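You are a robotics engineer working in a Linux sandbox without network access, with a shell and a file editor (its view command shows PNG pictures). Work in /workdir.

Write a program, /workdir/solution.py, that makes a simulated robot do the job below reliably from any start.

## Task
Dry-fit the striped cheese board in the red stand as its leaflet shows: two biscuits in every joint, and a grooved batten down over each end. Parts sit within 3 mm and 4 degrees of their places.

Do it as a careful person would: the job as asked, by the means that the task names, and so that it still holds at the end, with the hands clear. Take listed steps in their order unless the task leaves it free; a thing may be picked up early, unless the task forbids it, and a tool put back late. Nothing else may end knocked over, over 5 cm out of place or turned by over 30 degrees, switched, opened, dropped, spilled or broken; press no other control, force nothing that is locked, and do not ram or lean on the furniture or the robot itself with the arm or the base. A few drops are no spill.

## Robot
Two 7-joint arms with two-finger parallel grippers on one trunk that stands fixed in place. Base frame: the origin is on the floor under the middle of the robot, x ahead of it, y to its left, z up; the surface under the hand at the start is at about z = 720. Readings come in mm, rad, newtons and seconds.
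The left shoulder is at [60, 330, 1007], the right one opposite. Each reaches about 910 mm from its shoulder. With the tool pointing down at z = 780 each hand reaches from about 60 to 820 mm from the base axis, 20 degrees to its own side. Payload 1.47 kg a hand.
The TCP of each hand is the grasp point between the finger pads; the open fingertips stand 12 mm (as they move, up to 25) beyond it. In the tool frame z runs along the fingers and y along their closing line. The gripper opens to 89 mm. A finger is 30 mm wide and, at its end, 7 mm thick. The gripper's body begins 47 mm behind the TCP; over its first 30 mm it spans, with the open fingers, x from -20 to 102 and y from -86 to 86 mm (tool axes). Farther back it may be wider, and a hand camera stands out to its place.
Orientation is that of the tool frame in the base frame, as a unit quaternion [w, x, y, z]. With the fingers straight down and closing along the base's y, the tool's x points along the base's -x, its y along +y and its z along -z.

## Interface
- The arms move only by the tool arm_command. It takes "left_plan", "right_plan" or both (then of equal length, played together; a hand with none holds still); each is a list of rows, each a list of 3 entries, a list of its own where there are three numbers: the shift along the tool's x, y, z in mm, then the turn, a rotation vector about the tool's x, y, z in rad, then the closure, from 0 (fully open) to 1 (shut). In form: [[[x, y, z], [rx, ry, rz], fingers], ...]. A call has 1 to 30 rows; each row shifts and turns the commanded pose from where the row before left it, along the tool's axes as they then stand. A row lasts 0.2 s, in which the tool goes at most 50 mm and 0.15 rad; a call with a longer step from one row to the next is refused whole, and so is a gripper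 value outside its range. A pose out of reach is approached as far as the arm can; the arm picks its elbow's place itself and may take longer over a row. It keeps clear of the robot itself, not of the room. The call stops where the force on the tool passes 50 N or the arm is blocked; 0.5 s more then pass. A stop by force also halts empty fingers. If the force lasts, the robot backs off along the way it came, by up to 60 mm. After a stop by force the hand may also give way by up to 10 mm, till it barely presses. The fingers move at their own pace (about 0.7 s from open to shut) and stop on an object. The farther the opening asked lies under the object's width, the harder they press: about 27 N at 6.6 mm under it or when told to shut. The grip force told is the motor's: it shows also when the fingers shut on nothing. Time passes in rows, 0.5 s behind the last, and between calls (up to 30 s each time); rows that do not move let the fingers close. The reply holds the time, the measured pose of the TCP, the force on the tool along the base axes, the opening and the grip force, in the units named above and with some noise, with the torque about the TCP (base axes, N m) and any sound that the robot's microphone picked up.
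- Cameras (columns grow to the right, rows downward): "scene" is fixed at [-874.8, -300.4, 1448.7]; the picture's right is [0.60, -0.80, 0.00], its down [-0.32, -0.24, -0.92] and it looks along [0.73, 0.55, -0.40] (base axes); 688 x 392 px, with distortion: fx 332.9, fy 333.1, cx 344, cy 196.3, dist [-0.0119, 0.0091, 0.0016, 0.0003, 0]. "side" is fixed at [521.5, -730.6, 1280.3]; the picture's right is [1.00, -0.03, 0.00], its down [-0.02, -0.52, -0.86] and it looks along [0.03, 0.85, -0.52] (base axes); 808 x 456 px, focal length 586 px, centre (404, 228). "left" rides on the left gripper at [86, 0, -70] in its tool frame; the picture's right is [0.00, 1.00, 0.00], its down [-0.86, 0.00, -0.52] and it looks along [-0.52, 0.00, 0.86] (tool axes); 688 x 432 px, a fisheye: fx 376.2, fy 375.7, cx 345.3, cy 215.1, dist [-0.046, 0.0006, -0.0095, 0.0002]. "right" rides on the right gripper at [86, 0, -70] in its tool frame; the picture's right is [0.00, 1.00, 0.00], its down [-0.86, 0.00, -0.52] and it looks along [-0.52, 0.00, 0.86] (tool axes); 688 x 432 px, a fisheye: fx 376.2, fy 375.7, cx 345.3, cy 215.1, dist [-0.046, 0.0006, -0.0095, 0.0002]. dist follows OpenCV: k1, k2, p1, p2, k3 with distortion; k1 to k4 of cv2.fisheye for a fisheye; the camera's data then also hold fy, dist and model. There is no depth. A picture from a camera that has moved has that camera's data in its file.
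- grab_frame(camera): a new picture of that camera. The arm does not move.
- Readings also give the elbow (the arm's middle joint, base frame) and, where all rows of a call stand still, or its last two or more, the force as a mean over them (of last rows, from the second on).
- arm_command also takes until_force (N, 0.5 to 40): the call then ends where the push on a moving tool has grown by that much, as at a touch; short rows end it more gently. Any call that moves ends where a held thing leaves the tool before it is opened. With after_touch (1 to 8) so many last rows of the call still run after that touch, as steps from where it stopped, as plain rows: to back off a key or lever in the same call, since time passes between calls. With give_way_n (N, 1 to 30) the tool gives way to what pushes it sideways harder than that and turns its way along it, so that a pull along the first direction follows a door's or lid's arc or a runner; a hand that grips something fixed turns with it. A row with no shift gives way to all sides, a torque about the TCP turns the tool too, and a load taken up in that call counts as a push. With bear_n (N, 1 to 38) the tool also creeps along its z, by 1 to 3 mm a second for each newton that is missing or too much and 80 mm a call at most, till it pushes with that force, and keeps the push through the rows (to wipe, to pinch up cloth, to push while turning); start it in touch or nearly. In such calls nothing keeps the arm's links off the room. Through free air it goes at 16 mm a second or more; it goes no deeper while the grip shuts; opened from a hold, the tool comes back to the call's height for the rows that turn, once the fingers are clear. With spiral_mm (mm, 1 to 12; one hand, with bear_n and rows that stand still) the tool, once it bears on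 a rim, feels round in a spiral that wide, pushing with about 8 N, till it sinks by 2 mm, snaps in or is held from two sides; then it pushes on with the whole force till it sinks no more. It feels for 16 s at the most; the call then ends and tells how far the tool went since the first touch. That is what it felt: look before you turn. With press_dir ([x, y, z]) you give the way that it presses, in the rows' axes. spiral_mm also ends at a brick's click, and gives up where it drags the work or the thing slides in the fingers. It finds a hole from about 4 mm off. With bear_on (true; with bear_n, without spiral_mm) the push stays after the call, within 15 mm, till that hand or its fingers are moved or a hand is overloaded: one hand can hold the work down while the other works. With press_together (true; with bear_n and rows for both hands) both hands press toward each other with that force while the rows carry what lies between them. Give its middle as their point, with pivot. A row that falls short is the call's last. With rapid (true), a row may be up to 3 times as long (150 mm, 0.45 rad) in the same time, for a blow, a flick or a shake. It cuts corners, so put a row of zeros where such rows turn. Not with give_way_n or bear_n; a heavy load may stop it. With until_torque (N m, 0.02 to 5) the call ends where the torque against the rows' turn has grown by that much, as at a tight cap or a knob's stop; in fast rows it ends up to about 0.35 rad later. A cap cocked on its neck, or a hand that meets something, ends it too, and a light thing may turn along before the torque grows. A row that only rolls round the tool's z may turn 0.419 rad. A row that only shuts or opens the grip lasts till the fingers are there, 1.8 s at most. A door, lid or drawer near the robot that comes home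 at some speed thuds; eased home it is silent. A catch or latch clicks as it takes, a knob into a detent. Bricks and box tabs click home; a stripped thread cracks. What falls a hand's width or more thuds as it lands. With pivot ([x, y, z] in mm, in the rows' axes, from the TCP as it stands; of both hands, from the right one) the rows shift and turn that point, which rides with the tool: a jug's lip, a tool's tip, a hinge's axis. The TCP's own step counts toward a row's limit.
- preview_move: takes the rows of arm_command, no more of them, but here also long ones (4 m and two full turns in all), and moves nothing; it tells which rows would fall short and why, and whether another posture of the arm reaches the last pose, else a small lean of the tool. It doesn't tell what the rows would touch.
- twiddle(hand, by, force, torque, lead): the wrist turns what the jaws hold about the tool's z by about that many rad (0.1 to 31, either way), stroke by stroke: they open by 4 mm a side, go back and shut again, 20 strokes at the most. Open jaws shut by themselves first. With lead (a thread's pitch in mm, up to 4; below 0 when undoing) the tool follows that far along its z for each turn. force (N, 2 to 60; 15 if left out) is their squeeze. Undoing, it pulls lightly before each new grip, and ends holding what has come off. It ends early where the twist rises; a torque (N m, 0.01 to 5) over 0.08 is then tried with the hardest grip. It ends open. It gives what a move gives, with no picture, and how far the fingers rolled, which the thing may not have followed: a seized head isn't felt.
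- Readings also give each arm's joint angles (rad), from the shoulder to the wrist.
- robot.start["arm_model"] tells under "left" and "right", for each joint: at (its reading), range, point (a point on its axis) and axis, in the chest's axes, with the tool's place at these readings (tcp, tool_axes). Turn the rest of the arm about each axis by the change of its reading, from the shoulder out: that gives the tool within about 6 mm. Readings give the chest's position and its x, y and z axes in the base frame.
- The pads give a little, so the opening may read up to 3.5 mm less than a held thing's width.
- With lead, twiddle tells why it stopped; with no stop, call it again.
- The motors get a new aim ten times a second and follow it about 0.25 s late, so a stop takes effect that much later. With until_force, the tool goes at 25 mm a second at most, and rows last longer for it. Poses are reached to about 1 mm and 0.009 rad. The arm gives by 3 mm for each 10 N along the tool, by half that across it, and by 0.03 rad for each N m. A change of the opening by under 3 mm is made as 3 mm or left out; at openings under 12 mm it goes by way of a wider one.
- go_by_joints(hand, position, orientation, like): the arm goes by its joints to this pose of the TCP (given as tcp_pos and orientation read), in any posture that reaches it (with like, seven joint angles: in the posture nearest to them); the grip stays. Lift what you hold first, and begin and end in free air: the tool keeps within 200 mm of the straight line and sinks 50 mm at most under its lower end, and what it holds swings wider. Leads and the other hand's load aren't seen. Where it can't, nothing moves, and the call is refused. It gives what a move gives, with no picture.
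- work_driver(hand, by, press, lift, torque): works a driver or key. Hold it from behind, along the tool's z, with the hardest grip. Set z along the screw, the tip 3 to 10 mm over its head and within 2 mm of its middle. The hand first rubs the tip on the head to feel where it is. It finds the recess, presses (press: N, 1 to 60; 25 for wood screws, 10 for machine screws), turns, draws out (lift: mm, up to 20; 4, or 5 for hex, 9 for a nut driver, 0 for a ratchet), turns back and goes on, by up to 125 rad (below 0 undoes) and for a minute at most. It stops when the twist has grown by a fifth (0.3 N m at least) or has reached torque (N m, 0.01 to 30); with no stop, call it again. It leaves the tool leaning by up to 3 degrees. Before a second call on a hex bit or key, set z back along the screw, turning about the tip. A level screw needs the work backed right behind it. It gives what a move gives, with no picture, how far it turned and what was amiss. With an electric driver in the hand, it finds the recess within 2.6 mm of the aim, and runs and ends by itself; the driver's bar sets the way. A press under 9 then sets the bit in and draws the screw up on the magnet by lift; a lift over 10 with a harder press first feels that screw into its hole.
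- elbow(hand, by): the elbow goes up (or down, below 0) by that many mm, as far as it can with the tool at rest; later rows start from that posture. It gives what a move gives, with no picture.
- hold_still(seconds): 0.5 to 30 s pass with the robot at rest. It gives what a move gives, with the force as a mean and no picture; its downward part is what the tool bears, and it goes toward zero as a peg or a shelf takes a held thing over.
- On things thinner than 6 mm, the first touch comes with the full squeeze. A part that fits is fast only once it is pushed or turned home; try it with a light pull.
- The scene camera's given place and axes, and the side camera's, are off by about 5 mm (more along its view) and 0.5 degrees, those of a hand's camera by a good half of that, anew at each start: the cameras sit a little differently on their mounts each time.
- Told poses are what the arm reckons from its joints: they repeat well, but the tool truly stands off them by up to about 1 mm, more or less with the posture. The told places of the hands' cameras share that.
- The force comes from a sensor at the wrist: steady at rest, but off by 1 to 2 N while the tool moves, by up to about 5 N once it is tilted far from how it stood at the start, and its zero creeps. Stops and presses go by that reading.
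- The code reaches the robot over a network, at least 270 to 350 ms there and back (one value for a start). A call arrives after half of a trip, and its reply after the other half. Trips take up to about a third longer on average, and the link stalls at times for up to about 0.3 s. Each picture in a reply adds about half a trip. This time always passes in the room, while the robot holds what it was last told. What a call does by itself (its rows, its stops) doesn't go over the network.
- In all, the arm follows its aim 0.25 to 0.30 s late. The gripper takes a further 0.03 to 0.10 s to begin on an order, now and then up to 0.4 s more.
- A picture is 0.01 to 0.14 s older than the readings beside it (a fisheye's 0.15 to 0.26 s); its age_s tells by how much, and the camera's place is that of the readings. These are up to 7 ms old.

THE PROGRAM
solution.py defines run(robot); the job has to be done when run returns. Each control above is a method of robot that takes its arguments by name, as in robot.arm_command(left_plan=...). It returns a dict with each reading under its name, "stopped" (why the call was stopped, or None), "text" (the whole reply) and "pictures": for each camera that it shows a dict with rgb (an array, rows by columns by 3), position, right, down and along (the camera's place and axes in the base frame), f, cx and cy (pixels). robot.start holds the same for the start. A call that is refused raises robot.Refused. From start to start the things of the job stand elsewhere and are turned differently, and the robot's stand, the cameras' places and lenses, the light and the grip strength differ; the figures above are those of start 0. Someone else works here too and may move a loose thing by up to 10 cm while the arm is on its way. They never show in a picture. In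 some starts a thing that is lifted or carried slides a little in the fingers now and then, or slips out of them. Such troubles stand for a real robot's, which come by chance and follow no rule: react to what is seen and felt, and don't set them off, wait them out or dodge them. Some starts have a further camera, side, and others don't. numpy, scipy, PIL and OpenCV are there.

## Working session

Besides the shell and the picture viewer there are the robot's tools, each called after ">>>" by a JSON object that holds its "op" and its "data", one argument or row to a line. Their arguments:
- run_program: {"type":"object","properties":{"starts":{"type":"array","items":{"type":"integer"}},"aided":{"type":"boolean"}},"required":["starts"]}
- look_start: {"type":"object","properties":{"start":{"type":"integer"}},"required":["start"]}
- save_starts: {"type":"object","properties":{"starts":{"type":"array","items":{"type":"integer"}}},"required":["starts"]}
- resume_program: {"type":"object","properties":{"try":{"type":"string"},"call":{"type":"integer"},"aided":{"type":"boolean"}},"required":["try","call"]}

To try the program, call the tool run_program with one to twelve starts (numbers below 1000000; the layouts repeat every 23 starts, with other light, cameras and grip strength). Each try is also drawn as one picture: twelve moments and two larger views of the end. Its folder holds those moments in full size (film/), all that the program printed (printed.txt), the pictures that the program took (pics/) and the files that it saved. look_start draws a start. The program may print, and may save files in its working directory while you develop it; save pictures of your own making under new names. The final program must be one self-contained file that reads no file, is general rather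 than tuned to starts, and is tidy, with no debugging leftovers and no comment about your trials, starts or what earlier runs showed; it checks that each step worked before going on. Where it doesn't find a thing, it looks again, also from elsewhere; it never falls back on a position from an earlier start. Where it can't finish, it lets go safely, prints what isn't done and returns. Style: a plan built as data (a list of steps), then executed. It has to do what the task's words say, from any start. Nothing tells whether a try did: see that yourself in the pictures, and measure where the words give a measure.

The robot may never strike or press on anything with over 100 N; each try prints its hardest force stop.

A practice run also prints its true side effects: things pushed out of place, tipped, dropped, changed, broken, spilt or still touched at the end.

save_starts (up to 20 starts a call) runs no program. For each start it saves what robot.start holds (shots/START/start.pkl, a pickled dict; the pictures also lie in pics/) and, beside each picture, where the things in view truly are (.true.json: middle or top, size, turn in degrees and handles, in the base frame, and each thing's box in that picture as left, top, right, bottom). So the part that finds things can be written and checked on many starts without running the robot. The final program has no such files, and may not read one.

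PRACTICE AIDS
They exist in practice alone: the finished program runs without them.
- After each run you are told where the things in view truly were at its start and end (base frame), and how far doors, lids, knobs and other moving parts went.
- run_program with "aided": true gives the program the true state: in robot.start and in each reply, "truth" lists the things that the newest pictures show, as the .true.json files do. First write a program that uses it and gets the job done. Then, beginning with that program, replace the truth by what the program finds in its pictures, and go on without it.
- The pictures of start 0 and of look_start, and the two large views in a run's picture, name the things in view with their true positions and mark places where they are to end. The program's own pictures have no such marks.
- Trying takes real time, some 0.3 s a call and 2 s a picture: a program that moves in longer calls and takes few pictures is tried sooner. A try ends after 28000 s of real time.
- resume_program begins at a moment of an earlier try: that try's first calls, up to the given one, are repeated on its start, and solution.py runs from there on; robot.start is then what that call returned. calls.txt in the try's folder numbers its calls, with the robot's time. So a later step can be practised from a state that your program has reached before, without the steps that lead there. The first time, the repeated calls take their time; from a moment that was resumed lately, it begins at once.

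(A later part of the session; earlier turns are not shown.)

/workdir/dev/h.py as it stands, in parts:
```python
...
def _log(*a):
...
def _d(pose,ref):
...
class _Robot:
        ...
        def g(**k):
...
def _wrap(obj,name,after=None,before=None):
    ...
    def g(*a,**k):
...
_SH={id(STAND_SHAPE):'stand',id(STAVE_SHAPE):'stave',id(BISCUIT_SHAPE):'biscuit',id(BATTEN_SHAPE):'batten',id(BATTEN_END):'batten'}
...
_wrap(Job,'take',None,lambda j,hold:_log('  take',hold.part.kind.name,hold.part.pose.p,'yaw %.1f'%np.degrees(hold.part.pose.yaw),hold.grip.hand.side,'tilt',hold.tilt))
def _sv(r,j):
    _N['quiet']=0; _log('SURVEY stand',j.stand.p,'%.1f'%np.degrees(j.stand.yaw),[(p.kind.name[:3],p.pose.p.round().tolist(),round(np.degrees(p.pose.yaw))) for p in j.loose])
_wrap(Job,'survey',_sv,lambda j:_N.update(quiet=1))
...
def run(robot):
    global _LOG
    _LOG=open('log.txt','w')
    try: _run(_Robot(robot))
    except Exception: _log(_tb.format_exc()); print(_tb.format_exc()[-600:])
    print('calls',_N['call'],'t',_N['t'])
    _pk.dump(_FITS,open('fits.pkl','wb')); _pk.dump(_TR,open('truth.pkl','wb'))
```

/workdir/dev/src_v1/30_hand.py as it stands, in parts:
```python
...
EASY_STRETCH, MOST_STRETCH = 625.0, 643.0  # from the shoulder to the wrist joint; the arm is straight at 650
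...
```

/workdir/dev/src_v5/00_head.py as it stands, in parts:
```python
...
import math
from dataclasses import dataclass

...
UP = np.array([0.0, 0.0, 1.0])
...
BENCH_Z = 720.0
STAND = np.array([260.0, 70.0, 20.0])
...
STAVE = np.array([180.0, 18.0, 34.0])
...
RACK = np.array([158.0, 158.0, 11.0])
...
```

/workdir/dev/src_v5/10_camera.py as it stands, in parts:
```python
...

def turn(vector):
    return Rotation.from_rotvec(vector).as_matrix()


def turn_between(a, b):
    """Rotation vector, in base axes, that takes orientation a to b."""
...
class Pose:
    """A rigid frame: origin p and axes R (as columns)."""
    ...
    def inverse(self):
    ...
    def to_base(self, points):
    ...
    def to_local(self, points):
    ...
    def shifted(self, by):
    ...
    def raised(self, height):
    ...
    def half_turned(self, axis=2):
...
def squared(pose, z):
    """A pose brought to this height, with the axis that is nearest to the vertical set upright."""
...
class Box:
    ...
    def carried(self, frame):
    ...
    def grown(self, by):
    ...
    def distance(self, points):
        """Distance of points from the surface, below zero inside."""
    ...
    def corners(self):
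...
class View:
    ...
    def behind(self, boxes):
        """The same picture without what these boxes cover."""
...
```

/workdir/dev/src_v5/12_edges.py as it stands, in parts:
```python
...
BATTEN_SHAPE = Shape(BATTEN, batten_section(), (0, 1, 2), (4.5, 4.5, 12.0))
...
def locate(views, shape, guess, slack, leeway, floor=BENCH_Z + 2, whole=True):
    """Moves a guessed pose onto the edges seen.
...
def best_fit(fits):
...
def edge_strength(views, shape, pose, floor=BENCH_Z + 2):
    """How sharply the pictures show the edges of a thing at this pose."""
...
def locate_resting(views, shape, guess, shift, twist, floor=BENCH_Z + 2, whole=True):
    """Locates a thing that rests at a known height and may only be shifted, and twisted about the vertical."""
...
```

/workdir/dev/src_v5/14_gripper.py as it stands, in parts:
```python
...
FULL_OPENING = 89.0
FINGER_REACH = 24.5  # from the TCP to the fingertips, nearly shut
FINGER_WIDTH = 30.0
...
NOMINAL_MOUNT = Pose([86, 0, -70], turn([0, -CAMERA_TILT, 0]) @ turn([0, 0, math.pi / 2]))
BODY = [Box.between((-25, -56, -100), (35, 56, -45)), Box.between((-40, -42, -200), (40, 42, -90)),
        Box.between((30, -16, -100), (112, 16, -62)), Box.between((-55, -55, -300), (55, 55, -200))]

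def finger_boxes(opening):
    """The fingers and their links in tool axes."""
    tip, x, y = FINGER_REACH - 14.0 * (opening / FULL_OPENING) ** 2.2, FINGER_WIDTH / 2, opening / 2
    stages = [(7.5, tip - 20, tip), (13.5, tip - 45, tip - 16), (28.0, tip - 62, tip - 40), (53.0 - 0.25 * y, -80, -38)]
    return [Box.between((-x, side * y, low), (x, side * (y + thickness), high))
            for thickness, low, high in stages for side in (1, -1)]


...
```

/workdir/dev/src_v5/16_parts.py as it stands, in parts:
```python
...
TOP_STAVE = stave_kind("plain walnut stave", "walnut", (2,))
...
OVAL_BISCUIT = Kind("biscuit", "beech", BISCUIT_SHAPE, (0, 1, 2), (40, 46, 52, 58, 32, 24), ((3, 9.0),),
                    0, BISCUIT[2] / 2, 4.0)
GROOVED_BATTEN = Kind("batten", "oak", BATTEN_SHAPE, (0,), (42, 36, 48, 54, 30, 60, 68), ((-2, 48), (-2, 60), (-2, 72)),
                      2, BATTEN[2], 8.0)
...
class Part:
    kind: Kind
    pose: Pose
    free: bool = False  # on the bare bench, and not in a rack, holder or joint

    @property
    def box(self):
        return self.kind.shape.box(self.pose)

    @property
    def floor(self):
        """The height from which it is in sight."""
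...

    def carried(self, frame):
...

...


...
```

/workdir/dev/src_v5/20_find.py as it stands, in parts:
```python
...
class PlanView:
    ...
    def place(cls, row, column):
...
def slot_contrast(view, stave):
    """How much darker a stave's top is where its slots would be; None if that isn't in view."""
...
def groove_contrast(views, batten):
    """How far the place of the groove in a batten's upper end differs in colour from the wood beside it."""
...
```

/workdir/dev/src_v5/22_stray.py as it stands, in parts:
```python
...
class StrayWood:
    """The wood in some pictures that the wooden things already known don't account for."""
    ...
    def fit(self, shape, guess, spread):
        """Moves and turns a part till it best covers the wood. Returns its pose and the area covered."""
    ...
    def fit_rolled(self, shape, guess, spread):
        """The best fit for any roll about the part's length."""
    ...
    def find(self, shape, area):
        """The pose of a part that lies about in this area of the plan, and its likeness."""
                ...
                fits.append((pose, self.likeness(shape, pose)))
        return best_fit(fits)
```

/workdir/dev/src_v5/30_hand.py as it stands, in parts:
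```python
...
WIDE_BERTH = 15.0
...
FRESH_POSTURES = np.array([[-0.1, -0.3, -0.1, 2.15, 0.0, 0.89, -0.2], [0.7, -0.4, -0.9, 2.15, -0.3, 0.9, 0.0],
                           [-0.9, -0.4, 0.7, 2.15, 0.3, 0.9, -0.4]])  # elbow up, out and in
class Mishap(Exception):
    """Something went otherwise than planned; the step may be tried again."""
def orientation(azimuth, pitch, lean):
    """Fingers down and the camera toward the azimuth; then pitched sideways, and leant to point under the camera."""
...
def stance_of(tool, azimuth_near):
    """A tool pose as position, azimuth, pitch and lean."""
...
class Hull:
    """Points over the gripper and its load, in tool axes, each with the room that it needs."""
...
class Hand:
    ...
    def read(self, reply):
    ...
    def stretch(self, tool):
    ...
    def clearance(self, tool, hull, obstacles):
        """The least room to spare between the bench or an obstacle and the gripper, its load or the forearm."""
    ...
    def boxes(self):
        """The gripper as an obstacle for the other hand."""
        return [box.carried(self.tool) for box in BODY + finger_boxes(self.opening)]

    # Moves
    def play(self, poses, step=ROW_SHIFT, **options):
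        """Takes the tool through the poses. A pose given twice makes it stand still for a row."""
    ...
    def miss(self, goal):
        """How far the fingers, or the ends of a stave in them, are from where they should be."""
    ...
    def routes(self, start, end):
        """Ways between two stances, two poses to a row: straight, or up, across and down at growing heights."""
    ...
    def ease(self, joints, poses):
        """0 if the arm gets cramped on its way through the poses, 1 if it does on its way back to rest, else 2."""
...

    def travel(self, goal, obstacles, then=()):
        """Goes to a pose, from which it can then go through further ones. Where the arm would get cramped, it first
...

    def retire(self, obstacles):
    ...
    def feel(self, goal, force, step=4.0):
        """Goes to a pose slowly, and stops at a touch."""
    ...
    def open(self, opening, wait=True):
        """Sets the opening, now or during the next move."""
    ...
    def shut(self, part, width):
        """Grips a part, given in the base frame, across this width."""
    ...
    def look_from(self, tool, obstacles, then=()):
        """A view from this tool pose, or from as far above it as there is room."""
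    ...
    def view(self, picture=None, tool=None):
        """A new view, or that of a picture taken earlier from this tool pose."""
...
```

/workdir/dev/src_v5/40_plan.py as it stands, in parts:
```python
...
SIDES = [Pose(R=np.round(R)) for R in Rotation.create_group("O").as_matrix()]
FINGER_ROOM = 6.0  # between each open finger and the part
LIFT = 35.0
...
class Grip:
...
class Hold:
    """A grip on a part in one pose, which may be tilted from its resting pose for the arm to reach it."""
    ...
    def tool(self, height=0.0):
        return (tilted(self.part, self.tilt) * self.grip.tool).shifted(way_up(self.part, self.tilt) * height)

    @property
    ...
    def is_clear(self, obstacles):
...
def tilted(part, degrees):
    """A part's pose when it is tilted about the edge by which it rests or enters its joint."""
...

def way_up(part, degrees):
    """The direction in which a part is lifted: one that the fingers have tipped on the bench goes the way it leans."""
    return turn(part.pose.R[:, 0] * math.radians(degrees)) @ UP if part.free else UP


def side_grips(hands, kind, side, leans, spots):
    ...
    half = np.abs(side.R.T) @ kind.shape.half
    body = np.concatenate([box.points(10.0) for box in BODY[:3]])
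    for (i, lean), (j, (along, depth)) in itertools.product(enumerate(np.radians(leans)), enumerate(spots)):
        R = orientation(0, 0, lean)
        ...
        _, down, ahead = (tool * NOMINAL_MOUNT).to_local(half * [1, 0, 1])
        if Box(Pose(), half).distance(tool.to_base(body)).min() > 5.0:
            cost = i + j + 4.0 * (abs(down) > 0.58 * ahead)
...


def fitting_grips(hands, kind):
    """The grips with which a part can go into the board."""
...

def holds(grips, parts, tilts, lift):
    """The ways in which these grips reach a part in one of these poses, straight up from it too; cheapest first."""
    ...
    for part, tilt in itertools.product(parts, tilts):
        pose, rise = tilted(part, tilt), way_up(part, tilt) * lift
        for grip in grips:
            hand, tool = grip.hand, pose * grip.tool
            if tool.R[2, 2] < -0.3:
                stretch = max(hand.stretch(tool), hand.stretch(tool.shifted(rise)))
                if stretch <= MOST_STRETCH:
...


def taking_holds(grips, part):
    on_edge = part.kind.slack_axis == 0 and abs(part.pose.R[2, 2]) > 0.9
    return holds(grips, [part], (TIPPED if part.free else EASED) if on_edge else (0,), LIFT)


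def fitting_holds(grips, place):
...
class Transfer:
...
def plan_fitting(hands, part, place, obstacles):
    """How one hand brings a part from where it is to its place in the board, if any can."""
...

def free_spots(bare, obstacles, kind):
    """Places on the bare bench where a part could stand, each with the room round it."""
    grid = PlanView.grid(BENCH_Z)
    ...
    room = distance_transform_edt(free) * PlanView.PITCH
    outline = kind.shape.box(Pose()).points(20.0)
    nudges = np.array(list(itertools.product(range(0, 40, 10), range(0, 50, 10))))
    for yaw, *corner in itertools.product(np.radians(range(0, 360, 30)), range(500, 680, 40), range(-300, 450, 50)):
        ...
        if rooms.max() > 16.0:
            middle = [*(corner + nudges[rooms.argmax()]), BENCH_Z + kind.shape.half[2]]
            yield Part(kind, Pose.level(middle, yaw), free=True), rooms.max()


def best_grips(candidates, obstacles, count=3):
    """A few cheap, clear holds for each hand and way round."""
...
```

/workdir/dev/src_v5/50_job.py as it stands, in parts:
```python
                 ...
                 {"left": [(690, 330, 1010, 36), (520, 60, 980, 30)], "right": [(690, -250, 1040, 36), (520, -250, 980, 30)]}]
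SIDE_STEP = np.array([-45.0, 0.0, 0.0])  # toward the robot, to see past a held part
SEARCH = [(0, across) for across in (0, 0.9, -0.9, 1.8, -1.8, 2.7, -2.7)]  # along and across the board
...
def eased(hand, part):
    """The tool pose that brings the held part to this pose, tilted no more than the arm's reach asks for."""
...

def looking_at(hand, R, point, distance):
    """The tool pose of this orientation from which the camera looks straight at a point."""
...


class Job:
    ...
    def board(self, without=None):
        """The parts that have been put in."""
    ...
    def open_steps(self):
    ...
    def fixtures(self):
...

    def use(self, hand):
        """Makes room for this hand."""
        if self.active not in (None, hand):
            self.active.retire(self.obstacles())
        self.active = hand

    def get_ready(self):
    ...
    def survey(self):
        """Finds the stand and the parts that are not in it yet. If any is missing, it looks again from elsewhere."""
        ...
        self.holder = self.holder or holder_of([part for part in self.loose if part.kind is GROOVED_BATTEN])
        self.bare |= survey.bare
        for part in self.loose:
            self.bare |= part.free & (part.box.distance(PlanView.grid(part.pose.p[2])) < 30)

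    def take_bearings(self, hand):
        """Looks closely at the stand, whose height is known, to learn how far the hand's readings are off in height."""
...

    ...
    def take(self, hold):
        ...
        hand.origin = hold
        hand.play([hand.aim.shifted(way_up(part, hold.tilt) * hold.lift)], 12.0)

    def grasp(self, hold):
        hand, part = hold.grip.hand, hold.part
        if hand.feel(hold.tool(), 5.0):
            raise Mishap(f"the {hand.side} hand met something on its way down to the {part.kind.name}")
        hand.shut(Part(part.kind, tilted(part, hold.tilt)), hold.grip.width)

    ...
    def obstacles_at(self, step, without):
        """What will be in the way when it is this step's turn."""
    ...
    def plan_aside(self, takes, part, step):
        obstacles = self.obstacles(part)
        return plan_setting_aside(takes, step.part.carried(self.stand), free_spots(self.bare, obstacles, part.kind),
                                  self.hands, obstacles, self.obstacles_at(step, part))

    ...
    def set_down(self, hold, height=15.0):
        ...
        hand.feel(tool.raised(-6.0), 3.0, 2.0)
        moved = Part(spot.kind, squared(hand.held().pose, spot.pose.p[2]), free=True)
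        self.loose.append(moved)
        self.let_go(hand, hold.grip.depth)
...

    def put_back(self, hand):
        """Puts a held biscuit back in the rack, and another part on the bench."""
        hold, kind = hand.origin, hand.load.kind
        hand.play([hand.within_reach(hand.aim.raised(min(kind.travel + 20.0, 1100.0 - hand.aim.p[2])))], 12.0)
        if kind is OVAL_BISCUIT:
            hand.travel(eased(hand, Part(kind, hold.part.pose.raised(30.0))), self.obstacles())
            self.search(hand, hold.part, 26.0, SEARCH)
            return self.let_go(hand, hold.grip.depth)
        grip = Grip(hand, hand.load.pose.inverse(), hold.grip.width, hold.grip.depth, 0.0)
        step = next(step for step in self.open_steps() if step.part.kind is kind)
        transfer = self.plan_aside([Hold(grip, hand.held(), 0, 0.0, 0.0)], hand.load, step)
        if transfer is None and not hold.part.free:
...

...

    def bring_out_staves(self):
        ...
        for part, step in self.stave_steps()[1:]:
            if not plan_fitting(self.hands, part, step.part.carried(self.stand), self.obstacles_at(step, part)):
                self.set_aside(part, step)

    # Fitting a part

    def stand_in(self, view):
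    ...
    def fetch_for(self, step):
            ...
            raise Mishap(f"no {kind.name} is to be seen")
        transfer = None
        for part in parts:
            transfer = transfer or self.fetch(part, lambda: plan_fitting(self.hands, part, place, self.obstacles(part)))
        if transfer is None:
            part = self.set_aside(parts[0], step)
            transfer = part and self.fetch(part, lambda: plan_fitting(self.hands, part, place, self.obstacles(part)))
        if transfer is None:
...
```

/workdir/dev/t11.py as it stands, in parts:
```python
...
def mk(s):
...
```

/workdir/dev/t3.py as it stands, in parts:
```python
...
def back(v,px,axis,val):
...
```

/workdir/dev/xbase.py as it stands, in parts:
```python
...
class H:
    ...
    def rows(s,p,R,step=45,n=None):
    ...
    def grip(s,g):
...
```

```bash
cd /workdir && python3 - <<'EOF'
import re
def sub(f,a,b,n=1):
    s=open(f).read(); assert s.count(a)>=1,(f,a); open(f,'w').write(s.replace(a,b) if n==0 else s.replace(a,b,n))
sub('src/14_gripper.py','''def finger_boxes(opening):
    """The fingers and their links in tool axes."""
    tip, x, y = FINGER_REACH - 14.0 * (opening / FULL_OPENING) ** 2.2, FINGER_WIDTH / 2, opening / 2
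''','''def finger_reach(opening):
    return FINGER_REACH - 14.0 * (opening / FULL_OPENING) ** 2.2


def finger_boxes(opening):
    """The fingers and their links in tool axes."""
    tip, x, y = finger_reach(opening), FINGER_WIDTH / 2, opening / 2
''')
sub('src/10_camera.py','''def turn(vector):''','''def unit(vector):
    return vector / np.linalg.norm(vector)


def turn(vector):''')
sub('src/16_parts.py','''    free: bool = False  # on the bare bench, and not in a rack, holder or joint
''','''    free: bool = False  # not in a rack, holder or joint
    fallen: bool = False  # not upright
''')
open('src/22_stray.py','a').write('''

def locate_adrift(views, shape, guess, wooden):
    """Locates a part that may lie anyhow, from close pictures. Returns its pose and the share of its edges found."""
    wood = StrayWood(views, wooden)
    pose, _ = wood.fit_rolled(shape, guess, 4.0)
    ways = (pose, pose.half_turned()) if shape is BATTEN_SHAPE else (pose,)
    fits = [locate(wood.views, shape, way, np.zeros(6), [2, 2, 2, 0.1, 0.1, 0.1], 0.0) for way in ways]
    return max(fits, key=lambda fit: edge_strength(wood.views, shape, fit[0], 0.0))


def laid_level(shape, pose, z):
    """A part's pose if it lay squarely on a top at this height."""
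    return squared(pose, z + shape.half[np.abs(pose.R[2]).argmax()])


def right_way_round(views, part):
    """Of the poses with the same outline, the one that has the part's slots or groove where the pictures show them."""
    if part.kind is GROOVED_BATTEN:
        return max((part.pose, part.pose.half_turned()), key=lambda way: groove_contrast(views, way))
    contrasts = [slot_contrast(view, part.pose) or 0.0 for view in views]
    upside_down = part.kind.wood == "walnut" and (part.kind is TOP_STAVE) == (max(contrasts) > 0.2)
    return part.pose.half_turned(0) if upside_down else part.pose


''')
s=open('src/22_stray.py').read().replace('return best_fit(fits)\n\ndef locate_adrift','return best_fit(fits)\n\n\ndef locate_adrift'); open('src/22_stray.py','w').write(s)

sub('src/40_plan.py','''        return (tilted(self.part, self.tilt) * self.grip.tool).shifted(way_up(self.part, self.tilt) * height)
''','''        tool = tilted(self.part, self.tilt) * self.grip.tool
        return tool.shifted(way_up(self.part, tool) * height)
''')
sub('src/40_plan.py','''def way_up(part, degrees):
    """The direction in which a part is lifted: one that the fingers have tipped on the bench goes the way it leans."""
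    return turn(part.pose.R[:, 0] * math.radians(degrees)) @ UP if part.free else UP
''','''def way_up(part, tool):
    """The direction in which a part is lifted: along the finger pads, unless something guides it."""
    return unit(UP - tool.R[2, 1] * tool.R[:, 1]) if part.free else UP


def body_is_clear(half, tool):
    """Whether the gripper's body keeps off the part that it grips."""
    return Box(Pose(), half).distance(tool.to_base(BODY_POINTS)).min() > 5.0
''')
sub('src/40_plan.py','''    body = np.concatenate([box.points(10.0) for box in BODY[:3]])
''','')
sub('src/40_plan.py','''        if Box(Pose(), half).distance(tool.to_base(body)).min() > 5.0:''','''        if body_is_clear(half, tool):''')
sub('src/40_plan.py','''FINGER_ROOM = 6.0''','''BODY_POINTS = np.concatenate([box.points(10.0) for box in BODY[:3]])
FINGER_ROOM = 6.0''')
sub('src/40_plan.py','''        pose, rise = tilted(part, tilt), way_up(part, tilt) * lift
''','''        pose = tilted(part, tilt)
''')
sub('src/40_plan.py','hand.stretch(tool.shifted(rise))','hand.stretch(tool.shifted(way_up(part, tool) * lift))')
sub('src/40_plan.py','''def holds(grips, parts''','''def rescue_grips(hands, part):
    """Grips from above on a part that lies anyhow. A leaning tool takes it with the lower corners of its pads."""
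    half, upward, grips = part.kind.shape.half, part.pose.R[2], []
    length = half * (half > 50)
    for across in (*np.eye(3), *-np.eye(3)):
        width, slope = 2 * abs(across @ half), across @ upward
        if width > 60 or abs(slope) > 0.6:
            continue
        up = unit(upward - slope * across)
        shares = (0, 0.35, -0.35, 0.65, -0.65) if length.any() else (0,)
        for share, degrees, below in itertools.product(shares, (0, 15, -15, 30, -30, 45, -45), (6.0, 0.0)):
            lean = math.radians(degrees)
            R = np.column_stack([np.cross(across, up), across, up]) @ orientation(0, 0, lean)
            inset = min(FINGER_WIDTH / 2, (below / 2 + 1.2) / (abs(math.sin(lean)) + 1e-9))
            beyond = (below - inset * abs(math.sin(lean))) / math.cos(lean)
            tool = Pose(share * length, R) * Pose([np.sign(lean) * (FINGER_WIDTH / 2 - inset), 0, beyond - finger_reach(width)])
            if body_is_clear(half, tool):
                cost = abs(degrees) / (30.0 if below else 8.0) + 2.0 * abs(share) + 2.0 * (below == 0)
                grips += [Grip(hand, tool, width, below, cost) for hand in hands]
    return grips


def holds(grips, parts''')
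sub('src/40_plan.py','''    on_edge = part.kind.slack_axis == 0 and abs(part.pose.R[2, 2]) > 0.9
''','''    on_edge = part.kind.slack_axis == 0 and not part.fallen
''')
sub('src/40_plan.py','''def free_spots(bare, obstacles, kind):
    """Places on the bare bench where a part could stand, each with the room round it."""''','''def free_spots(bare, obstacles, part):
    """Places on the bare bench where a part could stand, or a fallen one lie, each with the room round it."""''')
sub('src/40_plan.py','''    outline = kind.shape.box(Pose()).points(20.0)
''','''    rest = laid_level(part.kind.shape, Pose(R=part.pose.R if part.fallen else None), BENCH_Z)
    outline = part.kind.shape.box(rest).points(20.0)
''')
sub('src/40_plan.py','''            middle = [*(corner + nudges[rooms.argmax()]), BENCH_Z + kind.shape.half[2]]
            yield Part(kind, Pose.level(middle, yaw), free=True), rooms.max()
''','''            yield Part(part.kind, Pose.level([*(corner + nudges[rooms.argmax()]), 0], yaw) * rest, True, part.fallen), rooms.max()
''')
s=open('src/40_plan.py').read().rstrip('\n')+'''


def plan_laying_out(takes, spots, obstacles):
    """How a fallen part gets to a roomy spot between the hands."""
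    transfers = [(take.grip.cost + take.cost + put.cost + abs(spot.pose.p[1]) / 40.0 + max(0.0, 70.0 - room) / 6.0, Transfer(take, put))
                 for spot, room in spots for take in takes for put in holds([take.grip], [spot], (0,), LIFT)]
    return next((transfer for _, transfer in sorted(transfers, key=lambda t: t[0]) if transfer.put.is_clear(obstacles)), None)


# ---------------------------------------------------------------- passing a part from hand to hand

MEETING_POINTS = [(560, 0, 880), (540, 0, 950), (520, 0, 1020)]
MEETING_TURNS = [(0, -25, 0), (0, -5, 0), (0, -45, 0), (0, -25, 30), (0, -25, -30)]  # degrees about x, y and z
RUN_UP = 45.0


@dataclass
class Handover:
    take: Hold  # of the giving hand
    meeting: Pose  # of the part
    put: Hold  # of the other hand


def backed_off(tool, by=RUN_UP):
    return tool * Pose([0, 0, -by])


def can_meet(giving, taking):
    """Whether two grips on one part leave room for each other, coming and going."""
    if not -0.8 < giving.tool.R[:, 2] @ taking.tool.R[:, 2] < 0.45:
        return False
    hull = Hull(taking.width + 2 * FINGER_ROOM)
    boxes = [box.grown(8.0) for box in BODY] + finger_boxes(giving.width) + finger_boxes(giving.width + 2 * FINGER_ROOM)
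    for giver, taker in ((0, 0), (0, RUN_UP / 2), (RUN_UP / 2, 0)):
        points = backed_off(giving.tool, giver).to_local(backed_off(taking.tool, taker).to_base(hull.points))
        if any(np.any(box.distance(points) < hull.room + 2.0) for box in boxes):
            return False
    return True


def meeting_poses(giving, taking):
    """Poses of a part in which each hand comes from above and from its own side."""
    a, b = giving.tool.R[:, 2], taking.tool.R[:, 2]
    level = Rotation.align_vectors([-UP, [0, taking.hand.mirror, 0]], [a + b, a - b])[0]
    for point, degrees in itertools.product(MEETING_POINTS, MEETING_TURNS):
        R = (Rotation.from_euler("xyz", degrees, degrees=True) * level).as_matrix()
        yield Pose(point - R @ (giving.tool.p + taking.tool.p) / 2, R)


def plan_handover(takes, place, hands, obstacles):
    """How a part gets from one of these holds into the other hand, in a grip with which that hand can fit it."""
    fits = best_grips(fitting_holds(fitting_grips(hands, place.kind), place), obstacles)
    pairs = [Transfer(take, fit) for take in takes for fit in fits if take.grip.hand is not fit.grip.hand]
    for pair in sorted(pairs, key=lambda pair: pair.cost + pair.put.grip.cost):
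        grips = pair.take.grip, pair.put.grip
        for meeting in meeting_poses(*grips) if can_meet(*grips) else ():
            if all(grip.hand.can_take(meeting * grip.tool, Part(place.kind, grip.tool.inverse()), obstacles) for grip in grips):
                return Handover(pair.take, meeting, pair.put)
    return None


'''
open('src/40_plan.py','w').write(s)
sub('src/30_hand.py','''        """The gripper as an obstacle for the other hand."""
        return [box.carried(self.tool) for box in BODY + finger_boxes(self.opening)]
''','''        """The gripper and its load as obstacles for the other hand."""
        return [box.carried(self.tool) for box in BODY + finger_boxes(self.opening) + ([self.load.box] if self.load else [])]
''')
sub('src/30_hand.py','''    def travel(self, goal''','''    def can_take(self, tool, load, obstacles):
        """Whether the hand can bring a load to this pose with ease and with room all round."""
        if self.stretch(tool) > EASY_STRETCH or self.clearance(tool, Hull(STAVE[2], load), obstacles) < WIDE_BERTH:
            return False
        way = next(self.routes(stance_of(self.rest, 0.0), stance_of(tool, -0.4 * self.mirror)))
        return self.ease(FRESH_POSTURES[0], list(itertools.chain(*way))) == 2

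    def travel(self, goal''')
sub('src/50_job.py','''        hand.play([hand.aim.shifted(way_up(part, hold.tilt) * hold.lift)], 12.0)''','''        hand.play([hand.aim.shifted(way_up(part, hand.aim) * hold.lift)], 12.0)''')
sub('src/50_job.py','free_spots(self.bare, obstacles, part.kind)','free_spots(self.bare, obstacles, Part(part.kind, part.pose))')
EOF
cat > dev/t29.py <<'EOF'
__name__='x'
exec(open('/workdir/dev/t11.py').read())
rng=np.random.default_rng(1)
j=mk(0)
def st(t):
    s=stance_of(t,0); return '%s az%d pi%d le%d'%(s[:3].round(),*np.degrees(s[3:]).round())
for step,rest,z in ((j.steps[1],turn([np.pi/2,0,0]),722),(j.steps[2],turn([np.pi/2,0,0]),722),(j.steps[3],turn([np.pi/2,0,0]),729),(j.steps[0],turn([np.pi/2,0,0]),729),(j.steps[-1],turn([0,np.pi/2,0]),733),(j.steps[-2],turn([0,-np.pi/2,0]),733),(j.steps[-1],turn([np.pi/2,0,0]),729)):
  for k in range(3):
    part=Part(step.part.kind,Pose([570,0,z],turn([0,0,rng.uniform(0,6.3)])@rest),True,True)
    obs=j.fixtures(); t=time.time()
    takes=best_grips(taking_holds(rescue_grips(j.hands,part),part),obs,8)
    H=plan_handover(takes,step.part.carried(j.stand),j.hands,obs)
    print(step.name[:14],len(takes),H and (H.take.grip.hand.side[0],H.take.grip.width,st(H.take.tool()),'| A',st(H.meeting*H.take.grip.tool),'B',st(H.meeting*H.put.grip.tool)),'%.1fs'%(time.time()-t))
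EOF
python3 dev/t29.py
```

```text
left biscuit o 42 ('r', np.float64(56.0), '[570.  -0. 741.] az95 pi0 le0', '| A', '[557. -18. 874.] az-117 pi-5 le-50', 'B', '[563.  18. 886.] az-23 pi-40 le33') 0.2s
left biscuit o 43 ('r', np.float64(56.0), '[570.   0. 741.] az73 pi0 le0', '| A', '[557. -18. 874.] az-117 pi-5 le-50', 'B', '[563.  18. 886.] az-23 pi-40 le33') 0.2s
left biscuit o 42 ('r', np.float64(56.0), '[570.  -0. 741.] az-38 pi0 le0', '| A', '[557. -18. 874.] az-117 pi-5 le-50', 'B', '[563.  18. 886.] az-23 pi-40 le33') 0.2s
right biscuit  43 ('r', np.float64(56.0), '[570.  -0. 741.] az72 pi0 le0', '| A', '[557. -18. 874.] az-117 pi-5 le-50', 'B', '[563.  18. 886.] az-23 pi-40 le33') 0.2s
right biscuit  40 ('r', np.float64(56.0), '[570.  -0. 741.] az23 pi0 le0', '| A', '[557. -18. 874.] az-117 pi-5 le-50', 'B', '[563.  18. 886.] az-23 pi-40 le33') 0.2s
right biscuit  41 ('r', np.float64(56.0), '[570.   0. 741.] az63 pi0 le0', '| A', '[557. -18. 874.] az-117 pi-5 le-50', 'B', '[563.  18. 886.] az-23 pi-40 le33') 0.2s
stave 2, the m 32 ('l', np.float64(34.0), '[553.  30. 746.] az-61 pi0 le0', '| A', '[561.  29. 874.] az-120 pi50 le5', 'B', '[559. -29. 886.] az53 pi40 le33') 0.3s
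stave 2, the m 32 ('l', np.float64(34.0), '[541.  18. 746.] az-32 pi0 le0', '| A', '[561.  29. 874.] az-120 pi50 le5', 'B', '[559. -29. 886.] az53 pi40 le33') 0.3s
stave 2, the m 32 ('r', np.float64(34.0), '[537. -11. 746.] az18 pi0 le0', '| A', '[561. -29. 874.] az120 pi-50 le5', 'B', '[559.  29. 886.] az-53 pi-40 le33') 0.3s
stave 1, the s 32 ('r', np.float64(34.0), '[536.  -6. 746.] az10 pi0 le0', '| A', '[561. -29. 874.] az120 pi-50 le5', 'B', '[559.  29. 886.] az-53 pi-40 le33') 0.2s
stave 1, the s 32 ('r', np.float64(34.0), '[571. -34. 746.] az92 pi0 le0', '| A', '[561. -24. 863.] az56 pi-2 le60', 'B', '[559.  24. 897.] az145 pi30 le-55') 0.2s
stave 1, the s 32 ('r', np.float64(34.0), '[537.  -8. 746.] az14 pi0 le0', '| A', '[561. -24. 863.] az56 pi-2 le60', 'B', '[559.  24. 897.] az145 pi30 le-55') 0.2s
left batten 32 ('r', np.float64(18.0), '[573.  -5. 755.] az119 pi0 le30', '| A', '[562. -35. 877.] az90 pi-25 le39', 'B', '[558.  35. 883.] az90 pi-25 le-39') 0.1s
left batten 32 ('r', np.float64(18.0), '[571.  -5. 755.] az105 pi0 le30', '| A', '[562. -35. 877.] az90 pi-25 le39', 'B', '[558.  35. 883.] az90 pi-25 le-39') 0.1s
left batten 32 ('r', np.float64(18.0), '[572.  -5. 755.] az109 pi0 le30', '| A', '[562. -35. 877.] az90 pi-25 le39', 'B', '[558.  35. 883.] az90 pi-25 le-39') 0.1s
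right batten 32 ('l', np.float64(18.0), '[570.   0. 751.] az-16 pi0 le0', '| A', '[562.  30. 858.] az-90 pi5 le66', 'B', '[558. -30. 902.] az90 pi-5 le66') 0.1s
right batten 32 ('l', np.float64(18.0), '[570.  -0. 751.] az-132 pi0 le0', '| A', '[562.  30. 858.] az-90 pi5 le66', 'B', '[558. -30. 902.] az90 pi-5 le66') 0.1s
right batten 32 ('l', np.float64(18.0), '[570.   0. 751.] az-34 pi0 le0', '| A', '[562.  30. 858.] az-90 pi5 le66', 'B', '[558. -30. 902.] az90 pi-5 le66') 0.1s
left batten 32 ('r', np.float64(26.0), '[570.  -0. 747.] az-17 pi0 le0', '| A', '[564. -34. 872.] az105 pi-48 le17', 'B', '[556.  34. 888.] az127 pi40 le-33') 0.2s
left batten 32 ('r', np.float64(26.0), '[570.  -0. 747.] az5 pi0 le0', '| A', '[564. -34. 872.] az105 pi-48 le17', 'B', '[556.  34. 888.] az127 pi40 le-33') 0.2s
left batten 32 ('r', np.float64(26.0), '[570.  -0. 747.] az1 pi0 le0', '| A', '[581. -28. 880.] az-22 pi59 le11', 'B', '[539.  28. 880.] az145 pi30 le-55') 0.2s
```

```bash
cd /workdir && python3 - <<'EOF'
def sub(f,a,b,n=1):
    s=open(f).read(); assert s.count(a)>=1,(f,a); open(f,'w').write(s.replace(a,b) if n==0 else s.replace(a,b,n))
J='src/50_job.py'
sub('src/40_plan.py','''    """Poses of a part in which each hand comes from above and from its own side."""''','''    """Poses of a part in which each hand comes from its own side, and the taking hand's camera looks down."""''')
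sub('src/40_plan.py','''        yield Pose(point - R @ (giving.tool.p + taking.tool.p) / 2, R)
''','''        if (R @ taking.tool.R @ NOMINAL_MOUNT.R)[2, 2] < -0.3:
            yield Pose(point - R @ (giving.tool.p + taking.tool.p) / 2, R)
''')
sub(J,'''    def use(self, hand):
        """Makes room for this hand."""
        if self.active not in (None, hand):
            self.active.retire(self.obstacles())
        self.active = hand
''','''    def wooden(self, without=None):
        """The wooden things whose places are known."""
        return [part.box for part in self.loose + self.board() if part is not without] + [self.holder] * bool(self.holder)

    def use(self, hand):
        """Makes room for this hand."""
        self.active = hand
        for other in self.hands:
            if other is not hand and other.miss(other.rest) > 20.0:
                other.retire(self.obstacles() + hand.boxes())
''')
sub(J,'''        self.bare |= survey.bare
''','''        self.bare |= survey.bare
        self.find_fallen(views, wanted)
''')
sub(J,'''    def take_bearings(self, hand):''','''    def find_fallen(self, views, wanted):
        """Looks for the wanted parts that don't stand upright, largest first."""
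        missing = Counter(wanted) - Counter(part.kind for part in self.loose)
        area = cv2.morphologyEx(self.bare.astype(np.uint8), cv2.MORPH_CLOSE, np.ones((101, 101), np.uint8)) > 0
        for kind in sorted(missing.elements(), key=lambda kind: -kind.shape.half.prod()):
            pose, likeness = StrayWood(views, self.wooden()).find(kind.shape, area)
            if likeness > 0.6:
                self.loose.append(Part(kind, pose, free=True, fallen=True))

    def take_bearings(self, hand):''')
sub('src/00_head.py','from dataclasses','from collections import Counter\nfrom dataclasses')
sub(J,'''        if hand.feel(hold.tool(), 5.0):
            raise''','''        thin = part.fallen and hold.grip.depth < 1.0  # the fingertips then go down till they touch
        if hand.feel(hold.tool(-4.0 * thin), 4.0 if thin else 5.0) and not (thin and hand.miss(hold.tool(-3.0)) < 6.0):
            raise''')
sub(J,'''        if kind is OVAL_BISCUIT:
            hand.travel(eased(hand, Part(kind, hold.part.pose.raised(30.0))), self.obstacles())''','''        if kind is OVAL_BISCUIT and not hold.part.fallen:
            hand.travel(eased(hand, Part(kind, hold.part.pose.raised(30.0))), self.obstacles())''')
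sub(J,'''        moved = Part(spot.kind, squared(hand.held().pose, spot.pose.p[2]), free=True)
''','''        moved = Part(spot.kind, squared(hand.held().pose, spot.pose.p[2]), True, spot.fallen)
''')
sub(J,'''    # Fitting a part
''','''    # Getting a fallen part back

    def study(self, part):
        """Locates a fallen part by looking at it closely from several sides."""
        hand = min(self.hands, key=lambda hand: np.linalg.norm(hand.shoulder - part.pose.p))
        self.use(hand)
        hand.open(FULL_OPENING, wait=False)
        shape, azimuth, views = part.kind.shape, math.atan2(*(part.pose.p - hand.shoulder)[1::-1]), []
        for pitch, lean in np.radians(STUDY_ANGLES):
            tool = looking_at(hand, orientation(azimuth, pitch, lean), part.pose.p, 130.0 + shape.half.max())
            with contextlib.suppress(Mishap):
                views.append(hand.look_from(tool, self.obstacles()))
        pose, share = locate_adrift(views, shape, part.pose, self.wooden(part)) if len(views) > 1 else (None, 0.0)
        if share < 0.3:
            raise Mishap(f"the fallen {part.kind.name} is not to be seen clearly")
        part.pose = pose
        for z in BENCH_Z + np.array([0.0, RACK[2], STAND[2]]):
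            level = laid_level(shape, pose, z)
            if np.linalg.norm(shape.box(level).corners() - shape.box(pose).corners(), axis=1).max() < 5.0:
                part.pose = squared(locate_resting(views, shape, level, 3.0, 0.03, z + 1.0)[0], level.p[2])

    def pick_up(self, hold):
        hand = hold.grip.hand
        self.use(hand)
        hand.open(hold.opening, wait=False)
        hand.travel(hold.tool(LIFT), self.obstacles(), [hold.tool()])
        self.take(hold)

    def retrieve(self, part, place):
        """Picks a fallen part up and passes it to the other hand. Where it lies badly for that, it is first laid
        between the hands. Returns the hold by which it can be fitted."""
        for _ in range(3):
            self.study(part)
            obstacles = self.obstacles(part)
            takes = best_grips(taking_holds(rescue_grips(self.hands, part), part), obstacles, 8)
            handover = plan_handover(takes, place, self.hands, self.obstacles())
            if handover:
                self.pick_up(handover.take)
                return self.pass_on(handover.take.grip.hand, place)
            transfer = plan_laying_out(takes, free_spots(self.bare, obstacles, part), obstacles)
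            if transfer is None:
                break
            self.pick_up(transfer.take)
            part = self.set_down(transfer.put)
        raise Mishap(f"no hand can pick the fallen {part.kind.name} up")

    def see_offered(self, giver, grip):
        """The other hand looks twice at the part in this one. Tells whether it is the way round that was assumed."""
        taker, part = grip.hand, giver.held()
        taker.open(grip.width + 2 * FINGER_ROOM, wait=False)
        tool, views = part.pose * grip.tool, []
        outward = tool.R[:, 2] + giver.tool.R[:, 2]
        for R in (turn(0.35 * unit(np.cross(tool.R[:, 2], -outward))) @ tool.R, tool.R):
            looking = looking_at(taker, R, tool.p, 150.0 + 0.5 * part.kind.shape.half.max())
            views.append(taker.look_from(looking, self.obstacles() + giver.boxes(), [tool]))
        fingers = [box.carried(giver.tool) for box in finger_boxes(giver.opening)]
        part.pose, share = locate_adrift(views, part.kind.shape, part.pose, self.wooden() + fingers, rolled=False)
        if share < 0.3:
            raise Mishap(f"the {part.kind.name} is not seen in the {giver.side} hand")
        pose = right_way_round([view.behind(fingers) for view in views], part)
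        giver.load.pose = giver.tool.inverse() * pose
        return np.linalg.norm(turn_between(pose.R, part.pose.R)) < 1.0

    def pass_on(self, giver, place):
        """Passes the held part to the other hand. Returns the hold by which that one can fit it."""
        for _ in range(3):
            self.use(giver)
            held = Hold(giver.grip(), giver.held(), 0, 0.0, 0.0)
            handover = plan_handover([held], place, self.hands, self.obstacles())
            if handover is None:
                break
            grip, taker = handover.put.grip, handover.put.grip.hand
            giver.travel(handover.meeting * held.grip.tool, self.obstacles())
            if self.see_offered(giver, grip):
                part = giver.held()
                tool = part.pose * grip.tool
                taker.travel(backed_off(tool), self.obstacles() + giver.boxes(), [tool])
                if taker.feel(tool, 5.0):
                    break
                taker.shut(part, grip.width)
                taker.origin, self.active = Hold(grip, Part(part.kind, part.pose, fallen=True), 0, 0.0, 0.0), taker
                giver.open(giver.grip_width + 2 * FINGER_ROOM)
                giver.play([backed_off(giver.aim)], 12.0)
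                self.use(taker)
                return handover.put
        raise Mishap(f"the {place.kind.name} could not be passed from hand to hand")

    # Fitting a part
''')
sub(J,'''        transfer = None
        for part in parts:''','''        for part in parts:
            if part.fallen:
                return self.retrieve(part, place)
        transfer = None
        for part in parts:''')
sub(J,'''        grip = Grip(hand, hand.load.pose.inverse(), hold.grip.width, hold.grip.depth, 0.0)
''','')
sub(J,'''self.plan_aside([Hold(grip, hand.held(), 0, 0.0, 0.0)], hand.load, step)''','''self.plan_aside([present_hold(hand)], hand.load, step)''')
sub(J,'''            held = Hold(giver.grip(), giver.held(), 0, 0.0, 0.0)
''','''            held = present_hold(giver)
''')
sub(J,'''def looking_at(''','''def present_hold(hand):
    """The hold that a hand has on its load."""
    return Hold(Grip(hand, hand.load.pose.inverse(), hand.grip_width, hand.origin.grip.depth, 0.0), hand.held(), 0, 0.0, 0.0)


def looking_at(''')
sub(J,'''SIDE_STEP = ''','''STUDY_ANGLES = [(0, 55), (26, 35), (0, 15), (-26, 35)]  # pitch and lean in degrees
SIDE_STEP = ''')
sub(J,'''            if not plan_fitting(self.hands, part, step.part.carried(self.stand), self.obstacles_at(step, part)):''','''            if not (part.fallen or plan_fitting(self.hands, part, step.part.carried(self.stand), self.obstacles_at(step, part))):''')
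sub('src/22_stray.py','''def locate_adrift(views, shape, guess, wooden):''','''def locate_adrift(views, shape, guess, wooden, rolled=True):''')
sub('src/22_stray.py','''    pose, _ = wood.fit_rolled(shape, guess, 4.0)
    ways = (pose, pose.half_turned()) if shape is BATTEN_SHAPE else (pose,)
''','''    pose, _ = (wood.fit_rolled if rolled else wood.fit)(shape, guess, 4.0)
    ways = (pose, pose.half_turned()) if shape is BATTEN_SHAPE and rolled else (pose,)
''')
EOF
grep -n "def clear_hand" -A10 src/50_job.py
```

```text
139:    def clear_hand(self):
140-        hand = self.active
141-        if hand and hand.load:
142-            self.put_back(hand)
143-        elif hand:
144-            hand.open(hand.opening + 2 * FINGER_ROOM if hand.closure == 1.0 and hand.opening > 1.0 else hand.opening)
145-            hand.play([hand.within_reach(hand.aim.raised(70.0))], 20.0)
146-
147-    # Taking a part
148-
149-    def sight(self, view, part):
```

```bash
cd /workdir && python3 - <<'EOF'
def sub(f,a,b,n=1):
    s=open(f).read(); assert s.count(a)>=1,(f,a); open(f,'w').write(s.replace(a,b) if n==0 else s.replace(a,b,n))
J='src/50_job.py'
sub(J,'''                part = giver.held()
                tool = part.pose * grip.tool
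                taker.travel(backed_off(tool), self.obstacles() + giver.boxes(), [tool])
                if taker.feel(tool, 5.0):
                    break
                taker.shut(part, grip.width)
                taker.origin, self.active = Hold(grip, Part(part.kind, part.pose, fallen=True), 0, 0.0, 0.0), taker
                giver.open(giver.grip_width + 2 * FINGER_ROOM)
                giver.play([backed_off(giver.aim)], 12.0)
                self.use(taker)
                return handover.put
''','''                self.take_over(giver, grip)
                return handover.put
''')
sub(J,'''            grip, taker = handover.put.grip, handover.put.grip.hand
            giver.travel(handover.meeting * held.grip.tool, self.obstacles())
            if self.see_offered(giver, grip):
                self.take_over(giver, grip)
''','''            giver.travel(handover.meeting * held.grip.tool, self.obstacles())
            if self.see_offered(giver, handover.put.grip):
                self.take_over(giver, handover.put.grip)
''')
sub(J,'''    def pass_on(self''','''    def take_over(self, giver, grip):
        """The other hand grips the part that this one offers. Whichever is left without it draws back."""
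        taker, part = grip.hand, giver.held()
        tool = part.pose * grip.tool
        taker.travel(backed_off(tool), self.obstacles() + giver.boxes(), [tool])
        try:
            if taker.feel(tool, 5.0):
                raise Mishap(f"the {taker.side} hand met something on its way to the {part.kind.name}")
            taker.shut(part, grip.width)
            taker.origin = Hold(grip, Part(part.kind, part.pose, fallen=True), 0, 0.0, 0.0)
        finally:
            empty, self.active = (giver, taker) if taker.load else (taker, giver)
            empty.open((giver.grip_width if taker.load else grip.width) + 2 * FINGER_ROOM)
            empty.play([backed_off(empty.aim)], 12.0)
        self.use(taker)

    def pass_on(self''')
sub(J,'''        hold, kind = hand.origin, hand.load.kind
''','''        hold, kind = hand.origin, hand.load.kind
        self.use(hand)
''')
h=open('dev/h.py').read()
h=h.replace('''def _sv(r,j):''','''def _true(kind,p):
    T=_N.get('truth') or []; T=T.get('things',T) if isinstance(T,dict) else T
    T=sorted([t for t in T if isinstance(t,dict) and _SH[id(kind.shape)] in t.get('name','') and 'centre' in t],key=lambda t:np.linalg.norm(t['centre']-p))
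    return ' TRUE%s err%s yaw%s tilt%s'%(np.array(T[0]['centre']).astype(int),p-T[0]['centre'],T[0].get('yaw'),T[0].get('tilt')) if T else ''
def _pp(part): return '%s %s up%s yaw%d'%(part.kind.name[:8],part.pose.p,part.pose.R[2].round(2).tolist(),np.degrees(part.pose.yaw))+_true(part.kind,part.pose.p)
_ST=[]
def _keep(tag,views,shape,pose,wooden,**k):
    _ST.append(dict(tag=tag,call=_N['call'],views=[dict(n=v.n,cam=(v.camera.p,v.camera.R),bench=v.bench,clear=cv2.imencode('.png',np.minimum(v.clear/2,255).astype(np.uint8))[1]) for v in views],shape=_SH[id(shape)],pose=pose and (pose.p,pose.R),wooden=[(b.pose.p,b.pose.R,b.half) for b in wooden],**k))
_wrap(globals(),'locate_adrift',lambda r,views,shape,guess,wooden,rolled=True:(_keep('adrift',views,shape,r[0],wooden,guess=(guess.p,guess.R),rolled=rolled,q=r[1]),_log('   adrift',_d(r[0],guess),'q%.2f'%r[1])))
_swinit=StrayWood.__init__
def _sw(s,views,wooden): _swinit(s,views,wooden); s.raw=views; s.wooden=wooden
StrayWood.__init__=_sw
_wrap(StrayWood,'find',lambda r,s,shape,area:(_keep('find',s.raw,shape,r[0],s.wooden,area=np.packbits(area),q=r[1]),_log('   find',_SH[id(shape)],r[0] and r[0].p,'like %.2f'%r[1])))
_wrap(Job,'study',lambda r,j,part:_log('  STUDIED',_pp(part)))
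_wrap(Job,'see_offered',lambda r,j,g,grip:_log('  OFFERED',r,_pp(g.held())))
_wrap(Job,'take_over',lambda r,j,g,grip:_log('  TAKEN OVER')); _wrap(Job,'retrieve')
_wrap(Job,'set_down',lambda r,*a,**k:_log('  SETDOWN',_pp(r)))
def _sv(r,j):''')
h=h.replace("[(p.kind.name[:3],p.pose","[(p.kind.name[:3]+'F'*p.fallen,p.pose")
h=h.replace("    _pk.dump(_FITS,","    _pk.dump(_ST,open('strays.pkl','wb')); _pk.dump(_FITS,")
open('dev/h.py','w').write(h)
open('dev/inj.py','w').write('''

# ======== dev harness: drop injection
_INJ={'left':None,'right':None,'n':0,'done':set()}
def _arm(r,j,hold):
    pass
def _before_take(j,hold):
    step=j.open_steps()[0]; i=j.steps.index(step); rng=_INJ['rng']
    p=_PROB(i,hold.part.kind) if (i not in _INJ['done'] and not hold.part.fallen) else 0.0
    _INJ['pending']=(hold.grip.hand,int(rng.integers(*_ROWS)),i) if rng.random()<p else None
_wrap(Job,'take',None,_before_take)
class _Inj:
    def __init__(s,r): s._r=r; s.start=r.start; s.Refused=r.Refused
    def __getattr__(s,name): return getattr(s._r,name)
    def arm_command(s,**k):
        P=_INJ.get('pending')
        if P and P[0].load and P[0].side+'_plan' in k:
            hand,n,i=P; key=hand.side+'_plan'; rows=k[key]
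            if 'until_force' in k: _INJ['pending']=None
            elif n>=len(rows): _INJ['pending']=(hand,n-len(rows),i)
            else:
                _INJ['pending']=None; _INJ['done'].add(i); c=1-(hand.grip_width+10)/89
                d=s._r.arm_command(**{key:(rows[:n]+[[a,b,c] for a,b,_ in rows[n:n+3]]+[[[0,0,0],[0,0,0],c]])[:30]})
                d=s._r.arm_command(**{key:[[[0,0,0],[0,0,0],1.0]]}); _N['call']+=1
                _log('INJECTED',hand.load.kind.name,d[hand.side+'_tcp_pos']); d['stopped']='injected'
                return d
        return s._r.arm_command(**k)
_run2=run
class _Stop(Exception): pass
def _maybe_stop(j,step):
    if j.steps.index(step)>=_LAST: raise _Stop()
_wrap(Job,'fit',None,_maybe_stop)
def run(robot):
    _INJ['rng']=np.random.default_rng(int(abs(robot.start['left_tcp_pos'][0]*1000+robot.start['pictures']['scene']['position'][0]*77))+_SEED)
    _run2(_Inj(robot))
''')
open('dev/cfg.py','w').write('''
_PROB=lambda i,kind:1.0 if i in (0,1,3) else 0.0
_ROWS=(5,16); _LAST=4; _SEED=0
''')
EOF
dev/build.sh dev/h.py dev/inj.py dev/cfg.py && echo ok
```

```text
ok
```

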